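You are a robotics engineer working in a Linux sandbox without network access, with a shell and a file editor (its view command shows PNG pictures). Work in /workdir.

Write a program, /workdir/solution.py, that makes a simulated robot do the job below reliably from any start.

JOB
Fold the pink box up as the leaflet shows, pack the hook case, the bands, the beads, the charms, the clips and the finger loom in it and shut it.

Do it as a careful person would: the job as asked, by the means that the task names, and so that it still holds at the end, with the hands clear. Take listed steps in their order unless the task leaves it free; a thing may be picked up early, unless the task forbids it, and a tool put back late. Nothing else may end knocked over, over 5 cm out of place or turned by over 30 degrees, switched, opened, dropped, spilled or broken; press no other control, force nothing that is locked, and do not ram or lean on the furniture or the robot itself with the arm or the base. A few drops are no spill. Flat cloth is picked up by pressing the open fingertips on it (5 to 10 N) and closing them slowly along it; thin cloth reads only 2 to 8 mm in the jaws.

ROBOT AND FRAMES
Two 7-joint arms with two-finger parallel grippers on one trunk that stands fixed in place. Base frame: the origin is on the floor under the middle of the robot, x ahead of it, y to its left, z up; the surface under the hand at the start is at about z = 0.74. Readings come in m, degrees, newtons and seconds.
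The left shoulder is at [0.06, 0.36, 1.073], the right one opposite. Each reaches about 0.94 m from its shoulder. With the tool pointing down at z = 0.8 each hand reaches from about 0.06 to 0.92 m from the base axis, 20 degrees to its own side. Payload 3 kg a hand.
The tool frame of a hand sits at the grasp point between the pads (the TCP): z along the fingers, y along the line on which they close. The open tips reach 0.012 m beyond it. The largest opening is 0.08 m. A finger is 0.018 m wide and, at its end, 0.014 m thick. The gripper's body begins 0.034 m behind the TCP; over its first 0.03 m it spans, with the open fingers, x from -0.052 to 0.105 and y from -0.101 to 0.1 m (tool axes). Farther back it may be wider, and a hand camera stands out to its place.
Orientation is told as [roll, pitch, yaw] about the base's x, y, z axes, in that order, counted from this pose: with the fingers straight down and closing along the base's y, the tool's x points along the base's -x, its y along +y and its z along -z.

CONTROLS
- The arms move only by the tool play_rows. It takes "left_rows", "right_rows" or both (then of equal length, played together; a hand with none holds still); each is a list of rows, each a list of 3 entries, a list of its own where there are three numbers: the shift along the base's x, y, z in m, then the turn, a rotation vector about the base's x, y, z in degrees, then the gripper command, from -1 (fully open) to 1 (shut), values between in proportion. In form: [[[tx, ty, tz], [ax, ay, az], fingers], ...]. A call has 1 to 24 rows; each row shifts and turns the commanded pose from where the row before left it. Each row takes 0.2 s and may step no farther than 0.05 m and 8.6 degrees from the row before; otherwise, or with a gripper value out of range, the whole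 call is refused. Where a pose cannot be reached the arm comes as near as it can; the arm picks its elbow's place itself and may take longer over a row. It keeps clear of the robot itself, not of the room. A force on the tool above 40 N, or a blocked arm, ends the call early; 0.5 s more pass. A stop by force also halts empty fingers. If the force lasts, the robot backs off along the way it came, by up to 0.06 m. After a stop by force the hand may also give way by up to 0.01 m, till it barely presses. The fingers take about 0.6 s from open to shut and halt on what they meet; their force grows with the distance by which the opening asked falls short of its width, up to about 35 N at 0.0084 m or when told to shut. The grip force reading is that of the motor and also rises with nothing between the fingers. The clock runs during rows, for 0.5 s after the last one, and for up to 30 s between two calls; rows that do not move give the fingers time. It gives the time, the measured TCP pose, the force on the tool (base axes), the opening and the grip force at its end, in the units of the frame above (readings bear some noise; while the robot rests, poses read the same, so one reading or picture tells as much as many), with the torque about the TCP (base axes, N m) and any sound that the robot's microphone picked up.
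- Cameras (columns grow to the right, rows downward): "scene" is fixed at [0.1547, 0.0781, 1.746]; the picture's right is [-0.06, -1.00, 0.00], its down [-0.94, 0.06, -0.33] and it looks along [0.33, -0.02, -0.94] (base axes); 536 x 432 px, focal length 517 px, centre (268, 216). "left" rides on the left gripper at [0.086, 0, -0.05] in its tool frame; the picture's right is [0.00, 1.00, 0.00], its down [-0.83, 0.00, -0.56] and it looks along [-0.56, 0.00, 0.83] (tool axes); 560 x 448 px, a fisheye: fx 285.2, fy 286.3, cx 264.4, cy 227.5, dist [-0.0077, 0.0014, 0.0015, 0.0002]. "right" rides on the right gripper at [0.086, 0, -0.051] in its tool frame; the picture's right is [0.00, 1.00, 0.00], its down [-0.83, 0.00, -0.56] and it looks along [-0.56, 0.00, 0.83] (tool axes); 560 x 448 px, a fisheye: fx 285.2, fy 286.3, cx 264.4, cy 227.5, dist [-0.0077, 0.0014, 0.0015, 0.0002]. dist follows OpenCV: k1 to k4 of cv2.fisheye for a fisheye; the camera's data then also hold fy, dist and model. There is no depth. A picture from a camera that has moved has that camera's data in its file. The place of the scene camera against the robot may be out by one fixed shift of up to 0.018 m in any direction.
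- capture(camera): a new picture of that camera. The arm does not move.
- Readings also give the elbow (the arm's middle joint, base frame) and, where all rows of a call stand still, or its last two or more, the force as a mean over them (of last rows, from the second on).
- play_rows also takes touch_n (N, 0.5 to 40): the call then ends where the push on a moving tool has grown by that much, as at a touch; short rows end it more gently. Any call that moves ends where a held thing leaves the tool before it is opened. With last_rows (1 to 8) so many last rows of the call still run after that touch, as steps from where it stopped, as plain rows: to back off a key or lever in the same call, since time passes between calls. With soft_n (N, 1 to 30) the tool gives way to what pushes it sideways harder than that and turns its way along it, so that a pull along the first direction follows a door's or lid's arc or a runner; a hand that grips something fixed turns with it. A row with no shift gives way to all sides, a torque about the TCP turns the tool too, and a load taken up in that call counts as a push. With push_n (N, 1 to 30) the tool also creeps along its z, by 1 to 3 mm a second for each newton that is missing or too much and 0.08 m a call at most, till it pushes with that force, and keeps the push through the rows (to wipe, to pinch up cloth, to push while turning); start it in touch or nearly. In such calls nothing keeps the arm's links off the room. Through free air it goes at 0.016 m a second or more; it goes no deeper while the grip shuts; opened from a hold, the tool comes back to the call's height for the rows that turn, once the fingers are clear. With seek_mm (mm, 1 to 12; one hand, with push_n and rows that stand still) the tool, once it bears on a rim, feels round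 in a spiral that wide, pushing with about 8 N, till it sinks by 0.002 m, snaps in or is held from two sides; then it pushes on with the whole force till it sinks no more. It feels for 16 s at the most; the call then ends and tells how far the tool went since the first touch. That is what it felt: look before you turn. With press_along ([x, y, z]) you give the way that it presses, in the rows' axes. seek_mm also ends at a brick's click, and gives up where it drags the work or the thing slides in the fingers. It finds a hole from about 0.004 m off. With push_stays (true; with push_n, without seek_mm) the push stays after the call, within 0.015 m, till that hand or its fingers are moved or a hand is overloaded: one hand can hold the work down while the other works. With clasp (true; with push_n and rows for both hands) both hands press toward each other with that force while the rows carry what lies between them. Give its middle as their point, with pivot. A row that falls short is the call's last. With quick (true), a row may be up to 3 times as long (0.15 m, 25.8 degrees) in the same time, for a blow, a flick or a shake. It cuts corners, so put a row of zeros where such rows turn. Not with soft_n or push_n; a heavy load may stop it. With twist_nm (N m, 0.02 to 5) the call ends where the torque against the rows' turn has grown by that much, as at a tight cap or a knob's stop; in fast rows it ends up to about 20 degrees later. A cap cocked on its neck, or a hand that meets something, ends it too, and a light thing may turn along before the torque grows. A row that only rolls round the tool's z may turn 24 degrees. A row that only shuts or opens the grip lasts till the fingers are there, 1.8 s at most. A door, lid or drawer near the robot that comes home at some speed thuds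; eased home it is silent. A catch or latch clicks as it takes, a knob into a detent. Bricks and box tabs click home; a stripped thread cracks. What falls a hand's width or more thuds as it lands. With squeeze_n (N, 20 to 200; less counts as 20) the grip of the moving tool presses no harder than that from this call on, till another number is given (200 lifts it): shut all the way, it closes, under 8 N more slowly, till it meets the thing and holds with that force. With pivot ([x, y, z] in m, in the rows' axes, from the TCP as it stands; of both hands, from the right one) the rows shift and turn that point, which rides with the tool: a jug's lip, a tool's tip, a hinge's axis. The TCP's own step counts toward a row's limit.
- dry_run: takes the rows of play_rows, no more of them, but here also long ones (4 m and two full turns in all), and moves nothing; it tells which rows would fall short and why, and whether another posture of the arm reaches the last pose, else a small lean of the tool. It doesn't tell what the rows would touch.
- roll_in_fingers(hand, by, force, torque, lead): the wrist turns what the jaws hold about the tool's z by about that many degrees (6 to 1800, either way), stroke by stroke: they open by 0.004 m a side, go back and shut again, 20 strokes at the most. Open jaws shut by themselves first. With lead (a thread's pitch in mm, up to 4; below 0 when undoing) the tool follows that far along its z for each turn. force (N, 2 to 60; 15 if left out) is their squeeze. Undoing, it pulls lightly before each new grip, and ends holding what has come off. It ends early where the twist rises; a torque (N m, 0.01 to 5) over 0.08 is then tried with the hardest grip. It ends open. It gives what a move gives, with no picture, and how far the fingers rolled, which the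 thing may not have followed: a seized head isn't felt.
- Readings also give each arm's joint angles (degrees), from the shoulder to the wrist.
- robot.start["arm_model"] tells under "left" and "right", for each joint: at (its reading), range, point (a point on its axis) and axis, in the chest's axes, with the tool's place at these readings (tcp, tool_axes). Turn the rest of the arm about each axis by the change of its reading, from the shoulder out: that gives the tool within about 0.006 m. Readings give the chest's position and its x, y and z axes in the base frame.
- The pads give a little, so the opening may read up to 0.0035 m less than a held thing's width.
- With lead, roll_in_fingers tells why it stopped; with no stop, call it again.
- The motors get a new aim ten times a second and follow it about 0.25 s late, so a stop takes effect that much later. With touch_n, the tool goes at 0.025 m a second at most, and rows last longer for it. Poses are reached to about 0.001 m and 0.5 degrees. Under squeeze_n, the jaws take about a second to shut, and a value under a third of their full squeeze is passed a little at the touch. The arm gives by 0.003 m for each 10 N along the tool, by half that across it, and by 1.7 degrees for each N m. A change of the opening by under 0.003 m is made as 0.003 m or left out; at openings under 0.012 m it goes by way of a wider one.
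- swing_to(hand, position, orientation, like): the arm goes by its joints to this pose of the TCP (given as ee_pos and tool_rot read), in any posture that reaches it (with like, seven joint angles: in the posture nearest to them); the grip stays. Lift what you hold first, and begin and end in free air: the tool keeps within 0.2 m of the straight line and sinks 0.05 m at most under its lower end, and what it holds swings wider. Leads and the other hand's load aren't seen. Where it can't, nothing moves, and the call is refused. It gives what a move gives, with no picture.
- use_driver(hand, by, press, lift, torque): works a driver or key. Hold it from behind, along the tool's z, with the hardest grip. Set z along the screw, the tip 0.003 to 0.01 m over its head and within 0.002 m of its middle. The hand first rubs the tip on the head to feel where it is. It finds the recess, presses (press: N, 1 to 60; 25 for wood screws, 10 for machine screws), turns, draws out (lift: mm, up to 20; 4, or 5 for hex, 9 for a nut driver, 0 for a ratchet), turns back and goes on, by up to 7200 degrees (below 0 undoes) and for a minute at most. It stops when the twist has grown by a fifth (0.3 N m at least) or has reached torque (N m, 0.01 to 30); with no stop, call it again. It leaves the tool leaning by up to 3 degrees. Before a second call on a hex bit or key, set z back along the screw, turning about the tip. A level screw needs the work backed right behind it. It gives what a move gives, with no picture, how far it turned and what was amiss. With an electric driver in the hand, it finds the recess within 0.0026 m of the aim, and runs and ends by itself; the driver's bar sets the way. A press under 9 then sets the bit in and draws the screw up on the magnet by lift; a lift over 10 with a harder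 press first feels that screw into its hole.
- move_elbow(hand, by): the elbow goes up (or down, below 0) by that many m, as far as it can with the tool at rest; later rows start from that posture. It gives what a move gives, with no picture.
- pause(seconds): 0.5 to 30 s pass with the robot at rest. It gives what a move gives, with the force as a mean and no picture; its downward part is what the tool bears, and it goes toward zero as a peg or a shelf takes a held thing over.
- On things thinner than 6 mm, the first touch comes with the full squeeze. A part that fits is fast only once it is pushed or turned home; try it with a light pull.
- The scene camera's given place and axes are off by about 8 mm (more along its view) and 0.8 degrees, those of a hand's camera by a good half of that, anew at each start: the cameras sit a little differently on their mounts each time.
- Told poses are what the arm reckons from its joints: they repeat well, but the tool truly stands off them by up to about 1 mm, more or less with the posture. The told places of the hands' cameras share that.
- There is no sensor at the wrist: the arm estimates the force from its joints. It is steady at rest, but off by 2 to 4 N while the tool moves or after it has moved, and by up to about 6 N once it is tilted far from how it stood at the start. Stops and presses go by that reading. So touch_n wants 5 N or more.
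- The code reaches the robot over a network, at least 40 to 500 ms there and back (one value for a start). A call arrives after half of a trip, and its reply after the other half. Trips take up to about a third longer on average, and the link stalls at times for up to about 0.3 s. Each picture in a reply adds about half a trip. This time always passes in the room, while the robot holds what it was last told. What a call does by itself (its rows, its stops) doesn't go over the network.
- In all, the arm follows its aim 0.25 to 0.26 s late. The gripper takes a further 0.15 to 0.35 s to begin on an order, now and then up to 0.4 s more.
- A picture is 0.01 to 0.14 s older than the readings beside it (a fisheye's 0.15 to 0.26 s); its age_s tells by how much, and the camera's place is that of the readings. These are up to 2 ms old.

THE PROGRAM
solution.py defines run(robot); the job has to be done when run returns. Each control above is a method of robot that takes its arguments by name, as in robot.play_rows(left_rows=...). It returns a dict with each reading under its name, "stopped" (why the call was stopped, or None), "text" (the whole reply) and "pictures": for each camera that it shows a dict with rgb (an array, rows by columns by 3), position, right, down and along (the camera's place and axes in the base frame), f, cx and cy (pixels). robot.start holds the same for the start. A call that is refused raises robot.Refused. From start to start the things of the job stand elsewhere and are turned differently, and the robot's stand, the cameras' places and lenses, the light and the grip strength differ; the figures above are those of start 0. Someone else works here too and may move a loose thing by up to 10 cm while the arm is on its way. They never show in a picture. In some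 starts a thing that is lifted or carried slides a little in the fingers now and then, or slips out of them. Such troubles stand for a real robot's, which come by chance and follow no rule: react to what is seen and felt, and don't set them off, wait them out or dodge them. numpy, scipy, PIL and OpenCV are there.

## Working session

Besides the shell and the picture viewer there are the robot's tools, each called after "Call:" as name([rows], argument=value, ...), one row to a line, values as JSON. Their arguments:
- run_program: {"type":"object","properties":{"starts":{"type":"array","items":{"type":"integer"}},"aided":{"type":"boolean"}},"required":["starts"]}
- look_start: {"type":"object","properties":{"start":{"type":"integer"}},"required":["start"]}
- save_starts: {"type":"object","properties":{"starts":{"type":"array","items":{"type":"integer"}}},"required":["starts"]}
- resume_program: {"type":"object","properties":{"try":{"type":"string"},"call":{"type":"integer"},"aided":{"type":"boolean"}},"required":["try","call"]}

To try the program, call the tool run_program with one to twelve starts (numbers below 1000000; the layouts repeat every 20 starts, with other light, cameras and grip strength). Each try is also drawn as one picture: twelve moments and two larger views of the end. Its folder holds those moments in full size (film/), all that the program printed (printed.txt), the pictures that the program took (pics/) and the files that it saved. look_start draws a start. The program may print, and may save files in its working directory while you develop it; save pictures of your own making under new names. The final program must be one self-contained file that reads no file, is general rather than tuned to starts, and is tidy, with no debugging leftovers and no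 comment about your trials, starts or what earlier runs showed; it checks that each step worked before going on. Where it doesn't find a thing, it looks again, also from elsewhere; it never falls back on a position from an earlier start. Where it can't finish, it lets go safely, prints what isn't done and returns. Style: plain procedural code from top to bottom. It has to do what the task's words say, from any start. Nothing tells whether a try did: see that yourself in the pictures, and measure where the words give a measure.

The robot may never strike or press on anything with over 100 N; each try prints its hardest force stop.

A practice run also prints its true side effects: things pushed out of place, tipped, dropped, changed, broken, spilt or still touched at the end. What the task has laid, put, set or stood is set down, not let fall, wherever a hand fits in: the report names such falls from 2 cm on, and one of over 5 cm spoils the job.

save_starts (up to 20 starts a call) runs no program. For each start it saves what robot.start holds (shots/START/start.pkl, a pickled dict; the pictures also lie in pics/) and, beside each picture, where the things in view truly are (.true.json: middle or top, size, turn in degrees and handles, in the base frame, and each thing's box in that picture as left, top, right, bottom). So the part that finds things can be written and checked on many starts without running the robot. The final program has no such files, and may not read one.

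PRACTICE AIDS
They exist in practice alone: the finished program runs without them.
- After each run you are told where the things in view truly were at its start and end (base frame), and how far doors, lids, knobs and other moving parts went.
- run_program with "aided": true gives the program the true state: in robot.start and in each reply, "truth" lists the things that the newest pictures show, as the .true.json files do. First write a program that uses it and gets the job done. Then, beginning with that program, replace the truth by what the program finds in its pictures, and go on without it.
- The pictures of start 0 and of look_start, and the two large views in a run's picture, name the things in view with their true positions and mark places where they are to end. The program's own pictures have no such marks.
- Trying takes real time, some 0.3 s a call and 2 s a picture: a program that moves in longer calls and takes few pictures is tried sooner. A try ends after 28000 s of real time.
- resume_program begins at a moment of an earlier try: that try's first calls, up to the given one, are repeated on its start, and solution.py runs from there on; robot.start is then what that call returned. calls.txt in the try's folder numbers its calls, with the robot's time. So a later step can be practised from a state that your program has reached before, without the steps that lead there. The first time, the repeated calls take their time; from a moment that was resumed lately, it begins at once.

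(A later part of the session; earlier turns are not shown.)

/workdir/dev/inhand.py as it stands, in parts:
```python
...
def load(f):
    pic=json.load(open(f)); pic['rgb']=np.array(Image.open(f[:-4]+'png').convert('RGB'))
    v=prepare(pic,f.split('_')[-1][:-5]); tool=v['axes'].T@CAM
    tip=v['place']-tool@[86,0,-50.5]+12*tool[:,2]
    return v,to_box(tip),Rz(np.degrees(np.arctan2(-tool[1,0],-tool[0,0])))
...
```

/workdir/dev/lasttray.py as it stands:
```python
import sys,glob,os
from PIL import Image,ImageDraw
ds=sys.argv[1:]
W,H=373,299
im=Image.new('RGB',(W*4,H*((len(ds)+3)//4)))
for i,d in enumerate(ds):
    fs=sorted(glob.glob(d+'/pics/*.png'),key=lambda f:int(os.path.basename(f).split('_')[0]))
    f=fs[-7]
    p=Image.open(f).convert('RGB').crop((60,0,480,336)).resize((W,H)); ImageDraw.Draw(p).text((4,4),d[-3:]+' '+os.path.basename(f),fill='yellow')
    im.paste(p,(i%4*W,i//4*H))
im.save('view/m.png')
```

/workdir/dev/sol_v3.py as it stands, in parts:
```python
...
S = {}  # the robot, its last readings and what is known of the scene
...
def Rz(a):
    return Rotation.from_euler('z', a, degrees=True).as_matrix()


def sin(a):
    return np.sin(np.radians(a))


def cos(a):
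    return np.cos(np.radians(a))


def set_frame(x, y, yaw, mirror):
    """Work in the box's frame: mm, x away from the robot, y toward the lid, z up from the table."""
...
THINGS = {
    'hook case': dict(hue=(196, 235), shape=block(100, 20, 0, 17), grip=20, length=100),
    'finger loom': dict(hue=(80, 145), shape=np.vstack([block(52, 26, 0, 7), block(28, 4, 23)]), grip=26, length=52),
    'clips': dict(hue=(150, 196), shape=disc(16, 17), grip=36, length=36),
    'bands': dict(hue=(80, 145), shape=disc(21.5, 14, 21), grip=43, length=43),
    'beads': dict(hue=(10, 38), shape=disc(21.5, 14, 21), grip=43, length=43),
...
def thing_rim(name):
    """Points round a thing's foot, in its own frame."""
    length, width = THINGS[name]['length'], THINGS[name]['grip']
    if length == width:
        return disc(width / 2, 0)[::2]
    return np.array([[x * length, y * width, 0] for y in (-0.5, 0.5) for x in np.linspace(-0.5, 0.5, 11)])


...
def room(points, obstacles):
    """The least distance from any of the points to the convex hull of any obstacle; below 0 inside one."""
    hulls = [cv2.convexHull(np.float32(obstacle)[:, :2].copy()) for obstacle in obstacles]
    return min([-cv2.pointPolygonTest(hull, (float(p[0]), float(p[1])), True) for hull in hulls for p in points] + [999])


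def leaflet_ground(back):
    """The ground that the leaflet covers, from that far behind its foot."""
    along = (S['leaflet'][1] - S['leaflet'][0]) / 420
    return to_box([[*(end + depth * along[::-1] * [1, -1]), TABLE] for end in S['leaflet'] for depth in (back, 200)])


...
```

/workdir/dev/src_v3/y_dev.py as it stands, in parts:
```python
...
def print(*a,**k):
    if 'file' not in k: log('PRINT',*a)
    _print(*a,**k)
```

```bash
cd /workdir; n=0; for d in runs/{081,087,092,096,097,099,103,104}_*; do [ -f $d/log.txt ] && n=$((n+1)); done; echo tries $n; grep -h "SHIFTED" runs/{081,087,092,096,097,099,103,104}_*/log.txt | sed -E 's/\[ +/[/g; s/ +/ /g; s/err.*SHIFTED//' | awk '{printf "%s; ", $0}'; echo; ls shots | head -30 | tr '\n' ' '; python3 - <<'P'
import json,glob
f=glob.glob('shots/0/pics/*scene.true.json')+glob.glob('shots/0/*scene*.true.json'); print(f); print(str(json.load(open(f[0])))[:700])
P
grep -h PLACE runs/{081,087,092,096,097,099,103,104}_*/log.txt | wc -l
```

```text
tries 56
[321] THING bands  [-53.4 -53.3]; [23] THING finger loom  [82.8 -44.2]; [29] THING clips  [6. -5.3]; [48] THING charms  [18.9 78.7]; [36] THING hook case  [-74. 30.5]; [428] THING hook case  [72.8 -29.6]; [23] THING hook case  [-59.4 15.5]; [303] THING charms  [-30.3 46.2]; [23] THING clips  [4.6 -60. ]; [23] THING clips  [-68.5 27. ]; [35] THING finger loom  [-31.5 -63.3]; [23] THING clips  [-24.1 -52.4]; [320] THING beads  [-70.3 -19.5]; [23] THING clips  [51.2 -4.6]; [321] THING bands  [-14.8 -55.9]; [279] THING bands  [-0.7 -53. ]; 
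0 1 10 11 12 13 14 15 16 17 18 19 2 3 4 5 6 7 8 9 ['shots/0/pics/000_scene.true.json']
{'time_s': 0.0, 'things': [{'name': 'pink box', 'centre': [0.547, -0.035, 0.741], 'size': [0.163, 0.143, 0.003], 'yaw': -3.0, 'tilt': 0, 'foot_top_z': [0.74, 0.743], 'box': [273, 163, 345, 238]}, {'name': 'hook case', 'centre': [0.468, -0.328, 0.748], 'size': [0.1, 0.02, 0.017], 'yaw': 177.0, 'tilt': 0, 'foot_top_z': [0.74, 0.757], 'box': [448, 205, 466, 250]}, {'name': 'pink box inside', 'top': [0.547, -0.034, 0.743], 'size': [0.136, 0.106], 'yaw': -3.0}, {'name': 'bands', 'centre': [0.43, 0.358, 0.75], 'size': [0.043, 0.043, 0.021], 'yaw': -51.0, 'tilt': 0, 'foot_top_z': [0.74, 0.761], 'box': [101, 254, 126, 277]}, {'name': 'beads', 'centre': [0.73, 0.337, 0.75], 'size': [0.043, 0.043, 0.0
55grep: runs/092_*/log.txt: No such file or directory
grep: runs/092_*/log.txt: No such file or directory
```

```bash
cd /workdir; cat > dev/mc.py <<'P'
import json,glob,re,numpy as np
exec(open('dev/sol_v3.py').read())
rng=np.random.default_rng(0); L={}
for f in glob.glob('runs/*/log.txt'):
    m=re.search(r'leaflet \[([^\]]*)\]',''.join(l for l in open(f) if l.startswith('PLACE')))
    if m: L[int(re.search(r'start(\d+)',f)[1])%20]=np.array(m[1].split(),float).reshape(2,2)
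set_frame(0,0,0,1); res=[]
body=np.array([[x,y,0] for x in (-35,52) for y in (-101,-50,0,50,101)]+[[-105,-20,0],[-105,20,0]])
for k in sorted(L):
    S['leaflet']=L[k]; T={}
    for f in glob.glob(f'shots/{k}/pics/*.true.json'):
        for t in json.load(open(f))['things']: T[t['name']]=t
    for n in THINGS:
        if n not in T: continue
        for i in range(120):
            a=rng.uniform(0,360); p=np.array(T[n]['centre'])*1000*[1,1,0]+rng.uniform(50,100)*np.array([cos(a),sin(a),0])
            yaw=T[n]['yaw']
            if room(p+thing_rim(n)@Rz(yaw).T,[leaflet_ground(0)])<3: continue
            out=1 if p[1]<0 else -1
            turns=[out*((out*yaw+60)%180-60)] if THINGS[n]['length']>THINGS[n]['grip'] else out*np.arange(-45,106,15)
            res.append((k,n,max(room(p+body@Rz(t).T,[leaflet_ground(22)]) for t in turns)))
v=np.array([r[2] for r in res]); print(len(L),len(v),[(th,round(100*np.mean(v<-th),2)) for th in (0,10,20,30,40,50)])
from collections import Counter; print(Counter((r[0],r[1]) for r in res if r[2]<-30))
P
python3 dev/mc.py
```

```text
20 14254 [(0, np.float64(0.78)), (10, np.float64(0.42)), (20, np.float64(0.28)), (30, np.float64(0.22)), (40, np.float64(0.11)), (50, np.float64(0.05))]
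Counter({(10, 'finger loom'): 19, (15, 'hook case'): 7, (2, 'hook case'): 6})
```

```bash
cd /workdir; cmp solution.py dev/sol_v3.py && echo same; sed -n '352,428p' solution.py; grep -nE '(#|""").*\b(start|starts|trial|run|runs|earlier|tested|practice|debug)\b' solution.py
```

```text
same


def rim_in_picture(view, rim):
    """The rim's pixels, its outward normals there, and how many pixels a mm of the panel covers along them."""
    pixels = project(view, rim[0])
    out, along = project(view, rim[0] + rim[1]) - pixels, project(view, rim[0] + rim[2]) - pixels
    normals = along[:, ::-1] * [1, -1] / (np.linalg.norm(along, axis=1, keepdims=True) + 1e-9)
    scale = np.sum(out * normals, 1)
    return pixels, normals * np.sign(scale)[:, None], np.abs(scale)


def find_steps(view, pixels, normals, reach):
    """Along each normal, the place within reach where pink ends, and whether there is one."""
    offsets = np.arange(-reach - 3, reach + 3.1, 0.5)
    line = pixels[:, None] + offsets[:, None] * normals[:, None]
    profile, bright = sample(view['pink'], line), sample(view['bright'], line)
    fall = profile[:, :-4] - profile[:, 4:]
    best = 4 + np.argmax((fall * (1 - 0.5 * (offsets[2:-2] / (reach + 1)) ** 2))[:, 4:-4], 1)
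    at = np.arange(len(pixels))
    weights = np.maximum(np.stack([fall[at, best + k] for k in range(-3, 4)], 1) - 0.4 * fall[at, best][:, None], 1e-6)
    middle = offsets[best + 2] + 0.5 * (weights @ np.arange(-3, 4)) / weights.sum(1)
    inside, outside = profile[at, best - 3], profile[at, best + 7]
    good = (inside > 0.05 * bright[at, best - 3]) & (outside < 0.5 * inside) & in_view(view, line).all(1)
    return pixels + middle[:, None] * normals, good


def fit_box(views, pose, angles, free=(), reaches=(8, 4, 2), calibrate=False):
    """Fit the box's pose, the free angles and, if asked, the cameras' mounts to the box's outline in the pictures.

    Returns the pose, the angles and the share of the outline in view that was found where they put it."""
    def unpack(x):
        if calibrate:
            S['mount'] = {'left': x[-12:-6], 'right': x[-6:]}
        return placings(x[:3], {**angles, **dict(zip(free, x[3:]))})

    def misses(x):
        placed = unpack(x)
        parts = [np.sum((project(view, rim_in_room(view, placed)[0][good]) - found[good]) * normals[good], 1)
                 for view, (found, good, normals, _) in zip(views, marks)]
        return np.concatenate(parts + [(x - guess) / spread])

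    guess = np.array([*pose, *(angles[name] for name in free), *([0] * 12 if calibrate else [])], float)
    spread = np.array([100, 100, 50] + [10] * len(free) + ([4, 4, 4, 0.5, 0.5, 0.5] * 2 if calibrate else []))
    x = np.concatenate([guess[:-12], S['mount']['left'], S['mount']['right']]) if calibrate else guess
    for reach in reaches:
        placed, marks = unpack(x), []
        for view in views:
            pixels, normals, scale = rim_in_picture(view, rim_in_room(view, placed))
            found, good = find_steps(view, pixels, normals, reach)
            beyond = (pixels + 2.5 * normals)[:, None]
            usable = (scale > 0.25) & (in_view(view, beyond) & (sample(silhouette(view, placed), beyond) < 0.1))[:, 0]
            marks.append((found, good & usable, normals, usable))
        x = least_squares(misses, x, loss='cauchy', f_scale=reach / 4, max_nfev=8, ftol=1e-4).x
    close = np.sum(np.abs(misses(x)[:-len(x)]) < 1.5)
    return x[:3], {**angles, **dict(zip(free, x[3:]))}, close / max(sum(mark[3].sum() for mark in marks), 30)


def borne_by(name):
    """A panel and all that hang on it."""
    return [name] + [each for child, panel in PANELS.items() if panel[0] == name for each in borne_by(child)]


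def free_rim(name):
    """Which points of a panel's rim lie on a cut edge and not on a crease."""
    creases = [PANELS[each][1:3] for each in PANELS if each != 'base' and name in (each, PANELS[each][0])]
    return np.all([np.abs((RIMS[name][0][:, :2] - hinge) @ way) > 1 for hinge, way in creases], 0)


def search_angle(views, pose, angles, name, choices):
    """The angle at which a panel and those it bears cover the pink best, with their cut edges along edges in the pictures."""
    names = borne_by(name)
    free = np.concatenate([free_rim(each) for each in names])
    scores = np.zeros(len(choices))
    for view in views:
        rest = silhouette(view, placings(pose, angles), [each for each in PANELS if each not in names])
        worth = (is_pink(view['rgb']) * 2 - 1) * view['clear'] * (1 - rest)
        for number, angle in enumerate(choices):
```

Call:
run_program(starts=[603,611,617,625])

```text
start 603: the program ran to its end; ended at 767 s after 449 calls; force stops 1, the hardest at 40 N; side effects: none; picture: runs/105_start603/film.png
truly, at the start (base frame, m): pink box middle [0.563, 0.233, 0.741], turned -165.0 degrees; hook case middle [0.688, -0.105, 0.748], turned -14.0 degrees; pink box inside top [0.564, 0.232, 0.743], turned -165.0 degrees; bands middle [0.489, 0.464, 0.75], turned 57.0 degrees; beads middle [0.41, 0.478, 0.75], turned 60.0 degrees; charms middle [0.456, 0.547, 0.75], turned -90.0 degrees; clips middle [0.432, -0.197, 0.748], turned -146.0 degrees; finger loom middle [0.428, 0.015, 0.751], turned 159.0 degrees; pink box lid middle [0.612, 0.054, 0.741], turned to 0.0 degrees (shut 90.0, open 0.0); pink box lid flap middle [0.634, -0.028, 0.741], turned to 0.0 degrees (shut 90.0, open 0.0); pink box right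 lid wing middle [0.521, 0.027, 0.741], turned to 0.0 degrees (shut 90.0, open 0.0); pink box left lid wing middle [0.704, 0.076, 0.741], turned to 0.0 degrees (shut 90.0, open 0.0); pink box back wall middle [0.588, 0.141, 0.741], turned to -0.0 degrees (shut 90.0, open 0.0); pink box inner wall middle [0.525, 0.377, 0.741], turned to 0.0 degrees (shut 90.0, open 0.0); pink box right back ear middle [0.487, 0.114, 0.741], turned to 0.0 degrees (shut 90.0, open 0.0); pink box wall top middle [0.532, 0.351, 0.741], turned to -0.0 degrees (shut 90.0, open 0.0)
truly, at the end (base frame, m): pink box middle [0.489, 0.116, 0.741], turned -179.0 degrees; pink box inside top [0.489, 0.115, 0.743], turned -179.0 degrees; pink box wall top middle [0.488, 0.185, 0.789], turned to 84.2 degrees (shut 90.0, open 0.0); pink box front wall middle [0.488, 0.188, 0.765], turned to 89.4 degrees (shut 90.0, open 0.0); pink box inner wall middle [0.488, 0.181, 0.766], turned to 94.8 degrees (shut 90.0, open 0.0); pink box lid flap middle [0.488, 0.177, 0.768], turned to 86.5 degrees (shut 90.0, open 0.0); pink box lid middle [0.489, 0.109, 0.788], turned to 93.2 degrees (shut 90.0, open 0.0); pink box right side middle [0.407, 0.115, 0.765], turned to 89.3 degrees (shut 90.0, open 0.0); pink box right lid wing middle [0.413, 0.111, 0.77], turned to 92.1 degrees (shut 90.0, open 0.0); pink box left side middle [0.571, 0.118, 0.765], turned to 89.3 degrees (shut 90.0, open 0.0); pink box back wall middle [0.49, 0.044, 0.765], turned to 87.4 degrees (shut 90.0, open 0.0); leaflet middle [0.843, 0.227, 0.873], turned -77.0 degrees
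truly, parts that move: pink box lid turns from 90 (shut) to 0 (open) degrees: 0 at the start, -0.1 to 93.2 on the way, 93.2 at the end; pink box lid flap turns from 90 (shut) to 0 (open) degrees: 0 at the start, 0 to 100.7 on the way, 86.5 at the end; pink box right lid wing turns from 90 (shut) to 0 (open) degrees: 0 at the start, 0 to 164.4 on the way, 92.1 at the end; pink box left lid wing turns from 90 (shut) to 0 (open) degrees: 0 at the start, 0 to 161.5 on the way, 90.9 at the end; pink box back wall turns from 90 (shut) to 0 (open) degrees: -0 at the start, -0.7 to 90.6 on the way, 87.4 at the end; pink box inner wall turns from 90 (shut) to 0 (open) degrees: 0 at the start, 0 to 114.1 on the way, 94.8 at the end; pink box right back ear turns from 90 (shut) to 0 (open) degrees: 0 at the start, -24.5 to 162.2 on the way, 89.5 at the end; pink box wall top turns from 90 (shut) to 0 (open) degrees: -0 at the start, -0.2 to 86 on the way, 84.2 at the end
Trying again: a hand ran into something.
The box is folded, packed and shut.

start 611: the program ran to its end; ended at 784 s after 401 calls; force stops 0; side effects: none; picture: runs/105_start611/film.png
truly, at the start (base frame, m): pink box middle [0.469, 0.062, 0.741], turned 3.0 degrees; hook case middle [0.543, -0.232, 0.748], turned 6.0 degrees; pink box inside top [0.469, 0.064, 0.743], turned 3.0 degrees; bands middle [0.449, 0.45, 0.75], turned -4.0 degrees; beads middle [0.518, 0.435, 0.75], turned -13.0 degrees; charms middle [0.607, 0.283, 0.75], turned -148.0 degrees; clips middle [0.537, -0.327, 0.748], turned -137.0 degrees; finger loom middle [0.454, -0.431, 0.751], turned 179.0 degrees; pink box right lid wing middle [0.554, 0.255, 0.741], turned to 0.0 degrees (shut 90.0, open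 0.0); pink box lid flap middle [0.455, 0.332, 0.741], turned to 0.0 degrees (shut 90.0, open 0.0); pink box lid middle [0.46, 0.247, 0.741], turned to -0.0 degrees (shut 90.0, open 0.0); pink box right back ear middle [0.569, 0.162, 0.741], turned to 0.0 degrees (shut 90.0, open 0.0); pink box back wall middle [0.464, 0.157, 0.741], turned to -0.0 degrees (shut 90.0, open 0.0); pink box right front ear middle [0.579, -0.03, 0.741], turned to -0.0 degrees (shut 90.0, open 0.0); pink box inner wall middle [0.477, -0.086, 0.741], turned to 0.0 degrees (shut 90.0, open 0.0); pink box left lid wing middle [0.365, 0.245, 0.741], turned to 0.0 degrees (shut 90.0, open 0.0)
truly, at the end (base frame, m): pink box middle [0.441, -0.121, 0.741], turned 0.0 degrees; pink box inside top [0.441, -0.119, 0.743], turned 0.0 degrees; pink box wall top middle [0.441, -0.19, 0.789], turned to 88.3 degrees (shut 90.0, open 0.0); pink box front wall middle [0.441, -0.193, 0.765], turned to 89.4 degrees (shut 90.0, open 0.0); pink box inner wall middle [0.441, -0.186, 0.766], turned to 90.8 degrees (shut 90.0, open 0.0); pink box lid flap middle [0.441, -0.181, 0.768], turned to 86.3 degrees (shut 90.0, open 0.0); pink box lid middle [0.441, -0.114, 0.788], turned to 93.3 degrees (shut 90.0, open 0.0); pink box right lid wing middle [0.517, -0.117, 0.77], turned to 91.7 degrees (shut 90.0, open 0.0); pink box right side middle [0.522, -0.121, 0.765], turned to 89.3 degrees (shut 90.0, open 0.0); pink box left lid wing middle [0.365, -0.117, 0.77], turned to 93.3 degrees (shut 90.0, open 0.0); pink box left side middle [0.359, -0.121, 0.765], turned to 89.3 degrees (shut 90.0, open 0.0); pink box back wall middle [0.441, -0.048, 0.765], turned to 87.4 degrees (shut 90.0, open 0.0); pink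 box left back ear middle [0.385, -0.053, 0.765], turned to 89.4 degrees (shut 90.0, open 0.0)
truly, parts that move: pink box right lid wing turns from 90 (shut) to 0 (open) degrees: 0 at the start, 0 to 161.8 on the way, 91.7 at the end; pink box lid flap turns from 90 (shut) to 0 (open) degrees: 0 at the start, 0 to 105 on the way, 86.3 at the end; pink box lid turns from 90 (shut) to 0 (open) degrees: -0 at the start, -0 to 93.3 on the way, 93.3 at the end; pink box right back ear turns from 90 (shut) to 0 (open) degrees: 0 at the start, -23.1 to 162.9 on the way, 89.4 at the end; pink box back wall turns from 90 (shut) to 0 (open) degrees: -0 at the start, -0.6 to 90.6 on the way, 87.4 at the end; pink box right front ear turns from 90 (shut) to 0 (open) degrees: -0 at the start, -22.7 to 144.9 on the way, 89.6 at the end; pink box inner wall turns from 90 (shut) to 0 (open) degrees: 0 at the start, 0 to 104.9 on the way, 90.8 at the end; pink box left lid wing turns from 90 (shut) to 0 (open) degrees: 0 at the start, 0 to 164.6 on the way, 93.3 at the end
The box is folded, packed and shut.

start 617: the program ran to its end; ended at 729 s after 404 calls; force stops 0; side effects: none; picture: runs/105_start617/film.png
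truly, at the start (base frame, m): pink box middle [0.506, -0.051, 0.741], turned 1.0 degrees; hook case middle [0.416, -0.245, 0.748], turned -31.0 degrees; pink box inside top [0.506, -0.05, 0.743], turned 1.0 degrees; bands middle [0.405, 0.286, 0.75], turned -38.0 degrees; beads middle [0.635, 0.332, 0.75], turned 157.0 degrees; charms middle [0.474, 0.391, 0.75], turned -139.0 degrees; clips middle [0.627, -0.274, 0.748], turned 3.0 degrees; finger loom middle [0.441, -0.333, 0.751], turned -52.0 degrees; pink box wall top middle [0.509, -0.173, 0.741], turned to -0.0 degrees (shut 90.0, open 0.0); pink box inner wall middle [0.509, -0.2, 0.741], turned to 0.0 degrees (shut 90.0, open 0.0); pink box front wall middle [0.508, -0.147, 0.741], turned to -0.0 degrees (shut 90.0, open 0.0); pink box right front ear middle [0.613, -0.146, 0.741], turned to -0.0 degrees (shut 90.0, open 0.0); pink box lid flap middle [0.5, 0.219, 0.741], turned to 0.0 degrees (shut 90.0, open 0.0); pink box left front ear middle [0.403, -0.151, 0.741], turned to -0.0 degrees (shut 90.0, open 0.0); pink box lid middle [0.502, 0.134, 0.741], turned to -0.0 degrees (shut 90.0, open 0.0); pink box right side middle [0.611, -0.049, 0.741], turned to -0.0 degrees (shut 90.0, open 0.0)
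truly, at the end (base frame, m): pink box middle [0.487, -0.118, 0.741], turned -1.0 degrees; pink box inside top [0.487, -0.116, 0.743], turned -1.0 degrees; pink box wall top middle [0.486, -0.187, 0.789], turned to 88.3 degrees (shut 90.0, open 0.0); pink box front wall middle [0.486, -0.19, 0.765], turned to 89.4 degrees (shut 90.0, open 0.0); pink box inner wall middle [0.486, -0.183, 0.766], turned to 90.9 degrees (shut 90.0, open 0.0); pink box lid flap middle [0.486, -0.178, 0.768], turned to 86.2 degrees (shut 90.0, open 0.0); pink box lid middle [0.487, -0.111, 0.788], turned to 93.4 degrees (shut 90.0, open 0.0); pink box left side middle [0.405, -0.117, 0.765], turned to 89.3 degrees (shut 90.0, open 0.0); pink box left lid wing middle [0.411, -0.112, 0.77], turned to 93.3 degrees (shut 90.0, open 0.0); pink box right side middle [0.569, -0.119, 0.765], turned to 89.3 degrees (shut 90.0, open 0.0); pink box left back ear middle [0.433, -0.049, 0.765], turned to 89.4 degrees (shut 90.0, open 0.0); pink box back wall middle [0.488, -0.045, 0.765], turned to 87.4 degrees (shut 90.0, open 0.0)
truly, parts that move: pink box wall top turns from 90 (shut) to 0 (open) degrees: -0 at the start, -0.3 to 98.1 on the way, 88.3 at the end; pink box inner wall turns from 90 (shut) to 0 (open) degrees: 0 at the start, 0 to 107.3 on the way, 90.9 at the end; pink box front wall turns from 90 (shut) to 0 (open) degrees: -0 at the start, -0 to 91.1 on the way, 89.4 at the end; pink box right front ear turns from 90 (shut) to 0 (open) degrees: -0 at the start, -20.3 to 146.6 on the way, 89.6 at the end; pink box lid flap turns from 90 (shut) to 0 (open) degrees: 0 at the start, 0 to 99.5 on the way, 86.2 at the end; pink box left front ear turns from 90 (shut) to 0 (open)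 degrees: -0 at the start, -27.7 to 147.5 on the way, 89.6 at the end; pink box lid turns from 90 (shut) to 0 (open) degrees: -0 at the start, -0 to 93.4 on the way, 93.4 at the end; pink box right side turns from 90 (shut) to 0 (open) degrees: -0 at the start, -0 to 145.4 on the way, 89.3 at the end
The box is folded, packed and shut.

start 625: the program ran to its end; ended at 740 s after 419 calls; force stops 0; side effects: none; picture: runs/105_start625/film.png
truly, at the start (base frame, m): pink box middle [0.622, -0.101, 0.741], turned -1.0 degrees; hook case middle [0.565, -0.417, 0.748], turned 8.0 degrees; pink box inside top [0.622, -0.099, 0.743], turned -1.0 degrees; bands middle [0.429, 0.265, 0.75], turned 73.0 degrees; beads middle [0.542, 0.288, 0.75], turned -100.0 degrees; charms middle [0.757, 0.229, 0.75], turned 68.0 degrees; clips middle [0.435, -0.313, 0.748], turned -107.0 degrees; finger loom middle [0.573, -0.319, 0.751], turned 43.0 degrees; pink box left front ear middle [0.516, -0.197, 0.741], turned to -0.0 degrees (shut 90.0, open 0.0); pink box lid flap middle [0.627, 0.17, 0.741], turned to 0.0 degrees (shut 90.0, open 0.0); pink box inner wall middle [0.62, -0.249, 0.741], turned to 0.0 degrees (shut 90.0, open 0.0); pink box left side middle [0.517, -0.099, 0.741], turned to -0.0 degrees (shut 90.0, open 0.0); pink box wall top middle [0.62, -0.223, 0.741], turned to -0.0 degrees (shut 90.0, open 0.0); pink box front wall middle [0.621, -0.196, 0.741], turned to -0.0 degrees (shut 90.0, open 0.0); pink box lid middle [0.625, 0.085, 0.741], turned to -0.0 degrees (shut 90.0, open 0.0); pink box right lid wing middle [0.72, 0.086, 0.741], turned to 0.0 degrees (shut 90.0, open 0.0)
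truly, at the end (base frame, m): pink box middle [0.541, -0.118, 0.741], turned 0.0 degrees; pink box inside top [0.541, -0.116, 0.743], turned 0.0 degrees; pink box wall top middle [0.541, -0.186, 0.789], turned to 88.2 degrees (shut 90.0, open 0.0); pink box front wall middle [0.541, -0.189, 0.765], turned to 89.4 degrees (shut 90.0, open 0.0); pink box inner wall middle [0.541, -0.182, 0.766], turned to 90.9 degrees (shut 90.0, open 0.0); pink box lid flap middle [0.541, -0.178, 0.768], turned to 86.6 degrees (shut 90.0, open 0.0); pink box left side middle [0.459, -0.117, 0.765], turned to 89.2 degrees (shut 90.0, open 0.0); pink box left lid wing middle [0.465, -0.113, 0.77], turned to 92.7 degrees (shut 90.0, open 0.0); pink box lid middle [0.541, -0.11, 0.788], turned to 93.0 degrees (shut 90.0, open 0.0); pink box right side middle [0.623, -0.118, 0.765], turned to 89.2 degrees (shut 90.0, open 0.0); pink box left back ear middle [0.486, -0.049, 0.765], turned to 89.4 degrees (shut 90.0, open 0.0); pink box back wall middle [0.541, -0.045, 0.765], turned to 87.3 degrees (shut 90.0, open 0.0)
truly, parts that move: pink box left front ear turns from 90 (shut) to 0 (open) degrees: -0 at the start, -27.2 to 150.3 on the way, 89.6 at the end; pink box lid flap turns from 90 (shut) to 0 (open) degrees: 0 at the start, 0 to 103.9 on the way, 86.6 at the end; pink box inner wall turns from 90 (shut) to 0 (open) degrees: 0 at the start, 0 to 107 on the way, 90.9 at the end; pink box left side turns from 90 (shut) to 0 (open) degrees: -0 at the start, -0 to 147.8 on the way, 89.2 at the end; pink box wall top turns from 90 (shut) to 0 (open) degrees: -0 at the start, -0.3 to 98.3 on the way, 88.2 at the end; pink box front wall turns from 90 (shut) to 0 (open) degrees: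 -0 at the start, -0 to 90.8 on the way, 89.4 at the end; pink box lid turns from 90 (shut) to 0 (open) degrees: -0 at the start, -0 to 93 on the way, 93 at the end; pink box right lid wing turns from 90 (shut) to 0 (open) degrees: 0 at the start, 0 to 162.5 on the way, 91.8 at the end
The box is folded, packed and shut.
```

```bash
cd /workdir && cmp solution.py dev/sol_v3.py && echo same && ls -d runs/105_* && python3 dev/lasttray.py runs/105_*
```

```text
same
runs/105_start603
runs/105_start611
runs/105_start617
runs/105_start625
```

View /workdir/view/m.png

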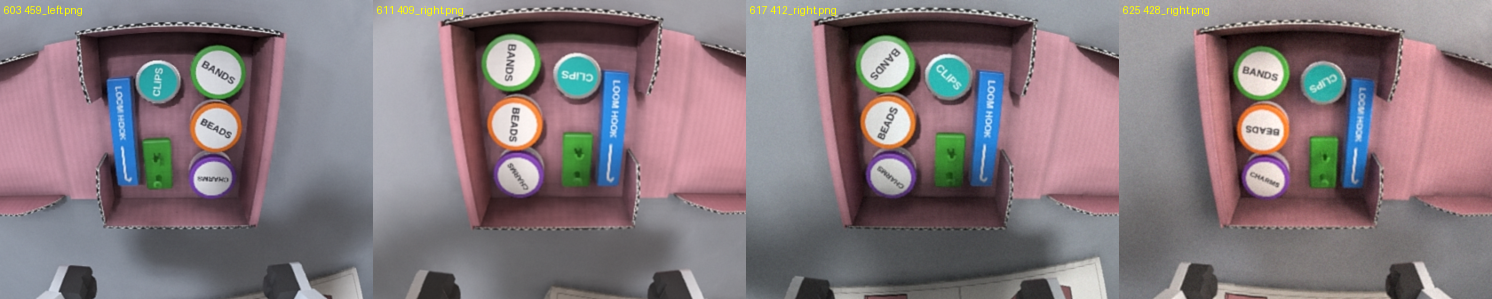

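```bash
cd /workdir && for d in runs/105_*; do echo "== $d"; tail -n 6 $d/printed.txt; done; python3 -m py_compile solution.py && echo compiled; wc -l solution.py; grep -nE "open\(|truth|imwrite|pickle|np\.load" solution.py
```

```text
== runs/105_start603
Trying again: a hand ran into something.
The box is folded, packed and shut.
== runs/105_start611
The box is folded, packed and shut.
== runs/105_start617
The box is folded, packed and shut.
== runs/105_start625
The box is folded, packed and shut.
compiled
1578 solution.py
```

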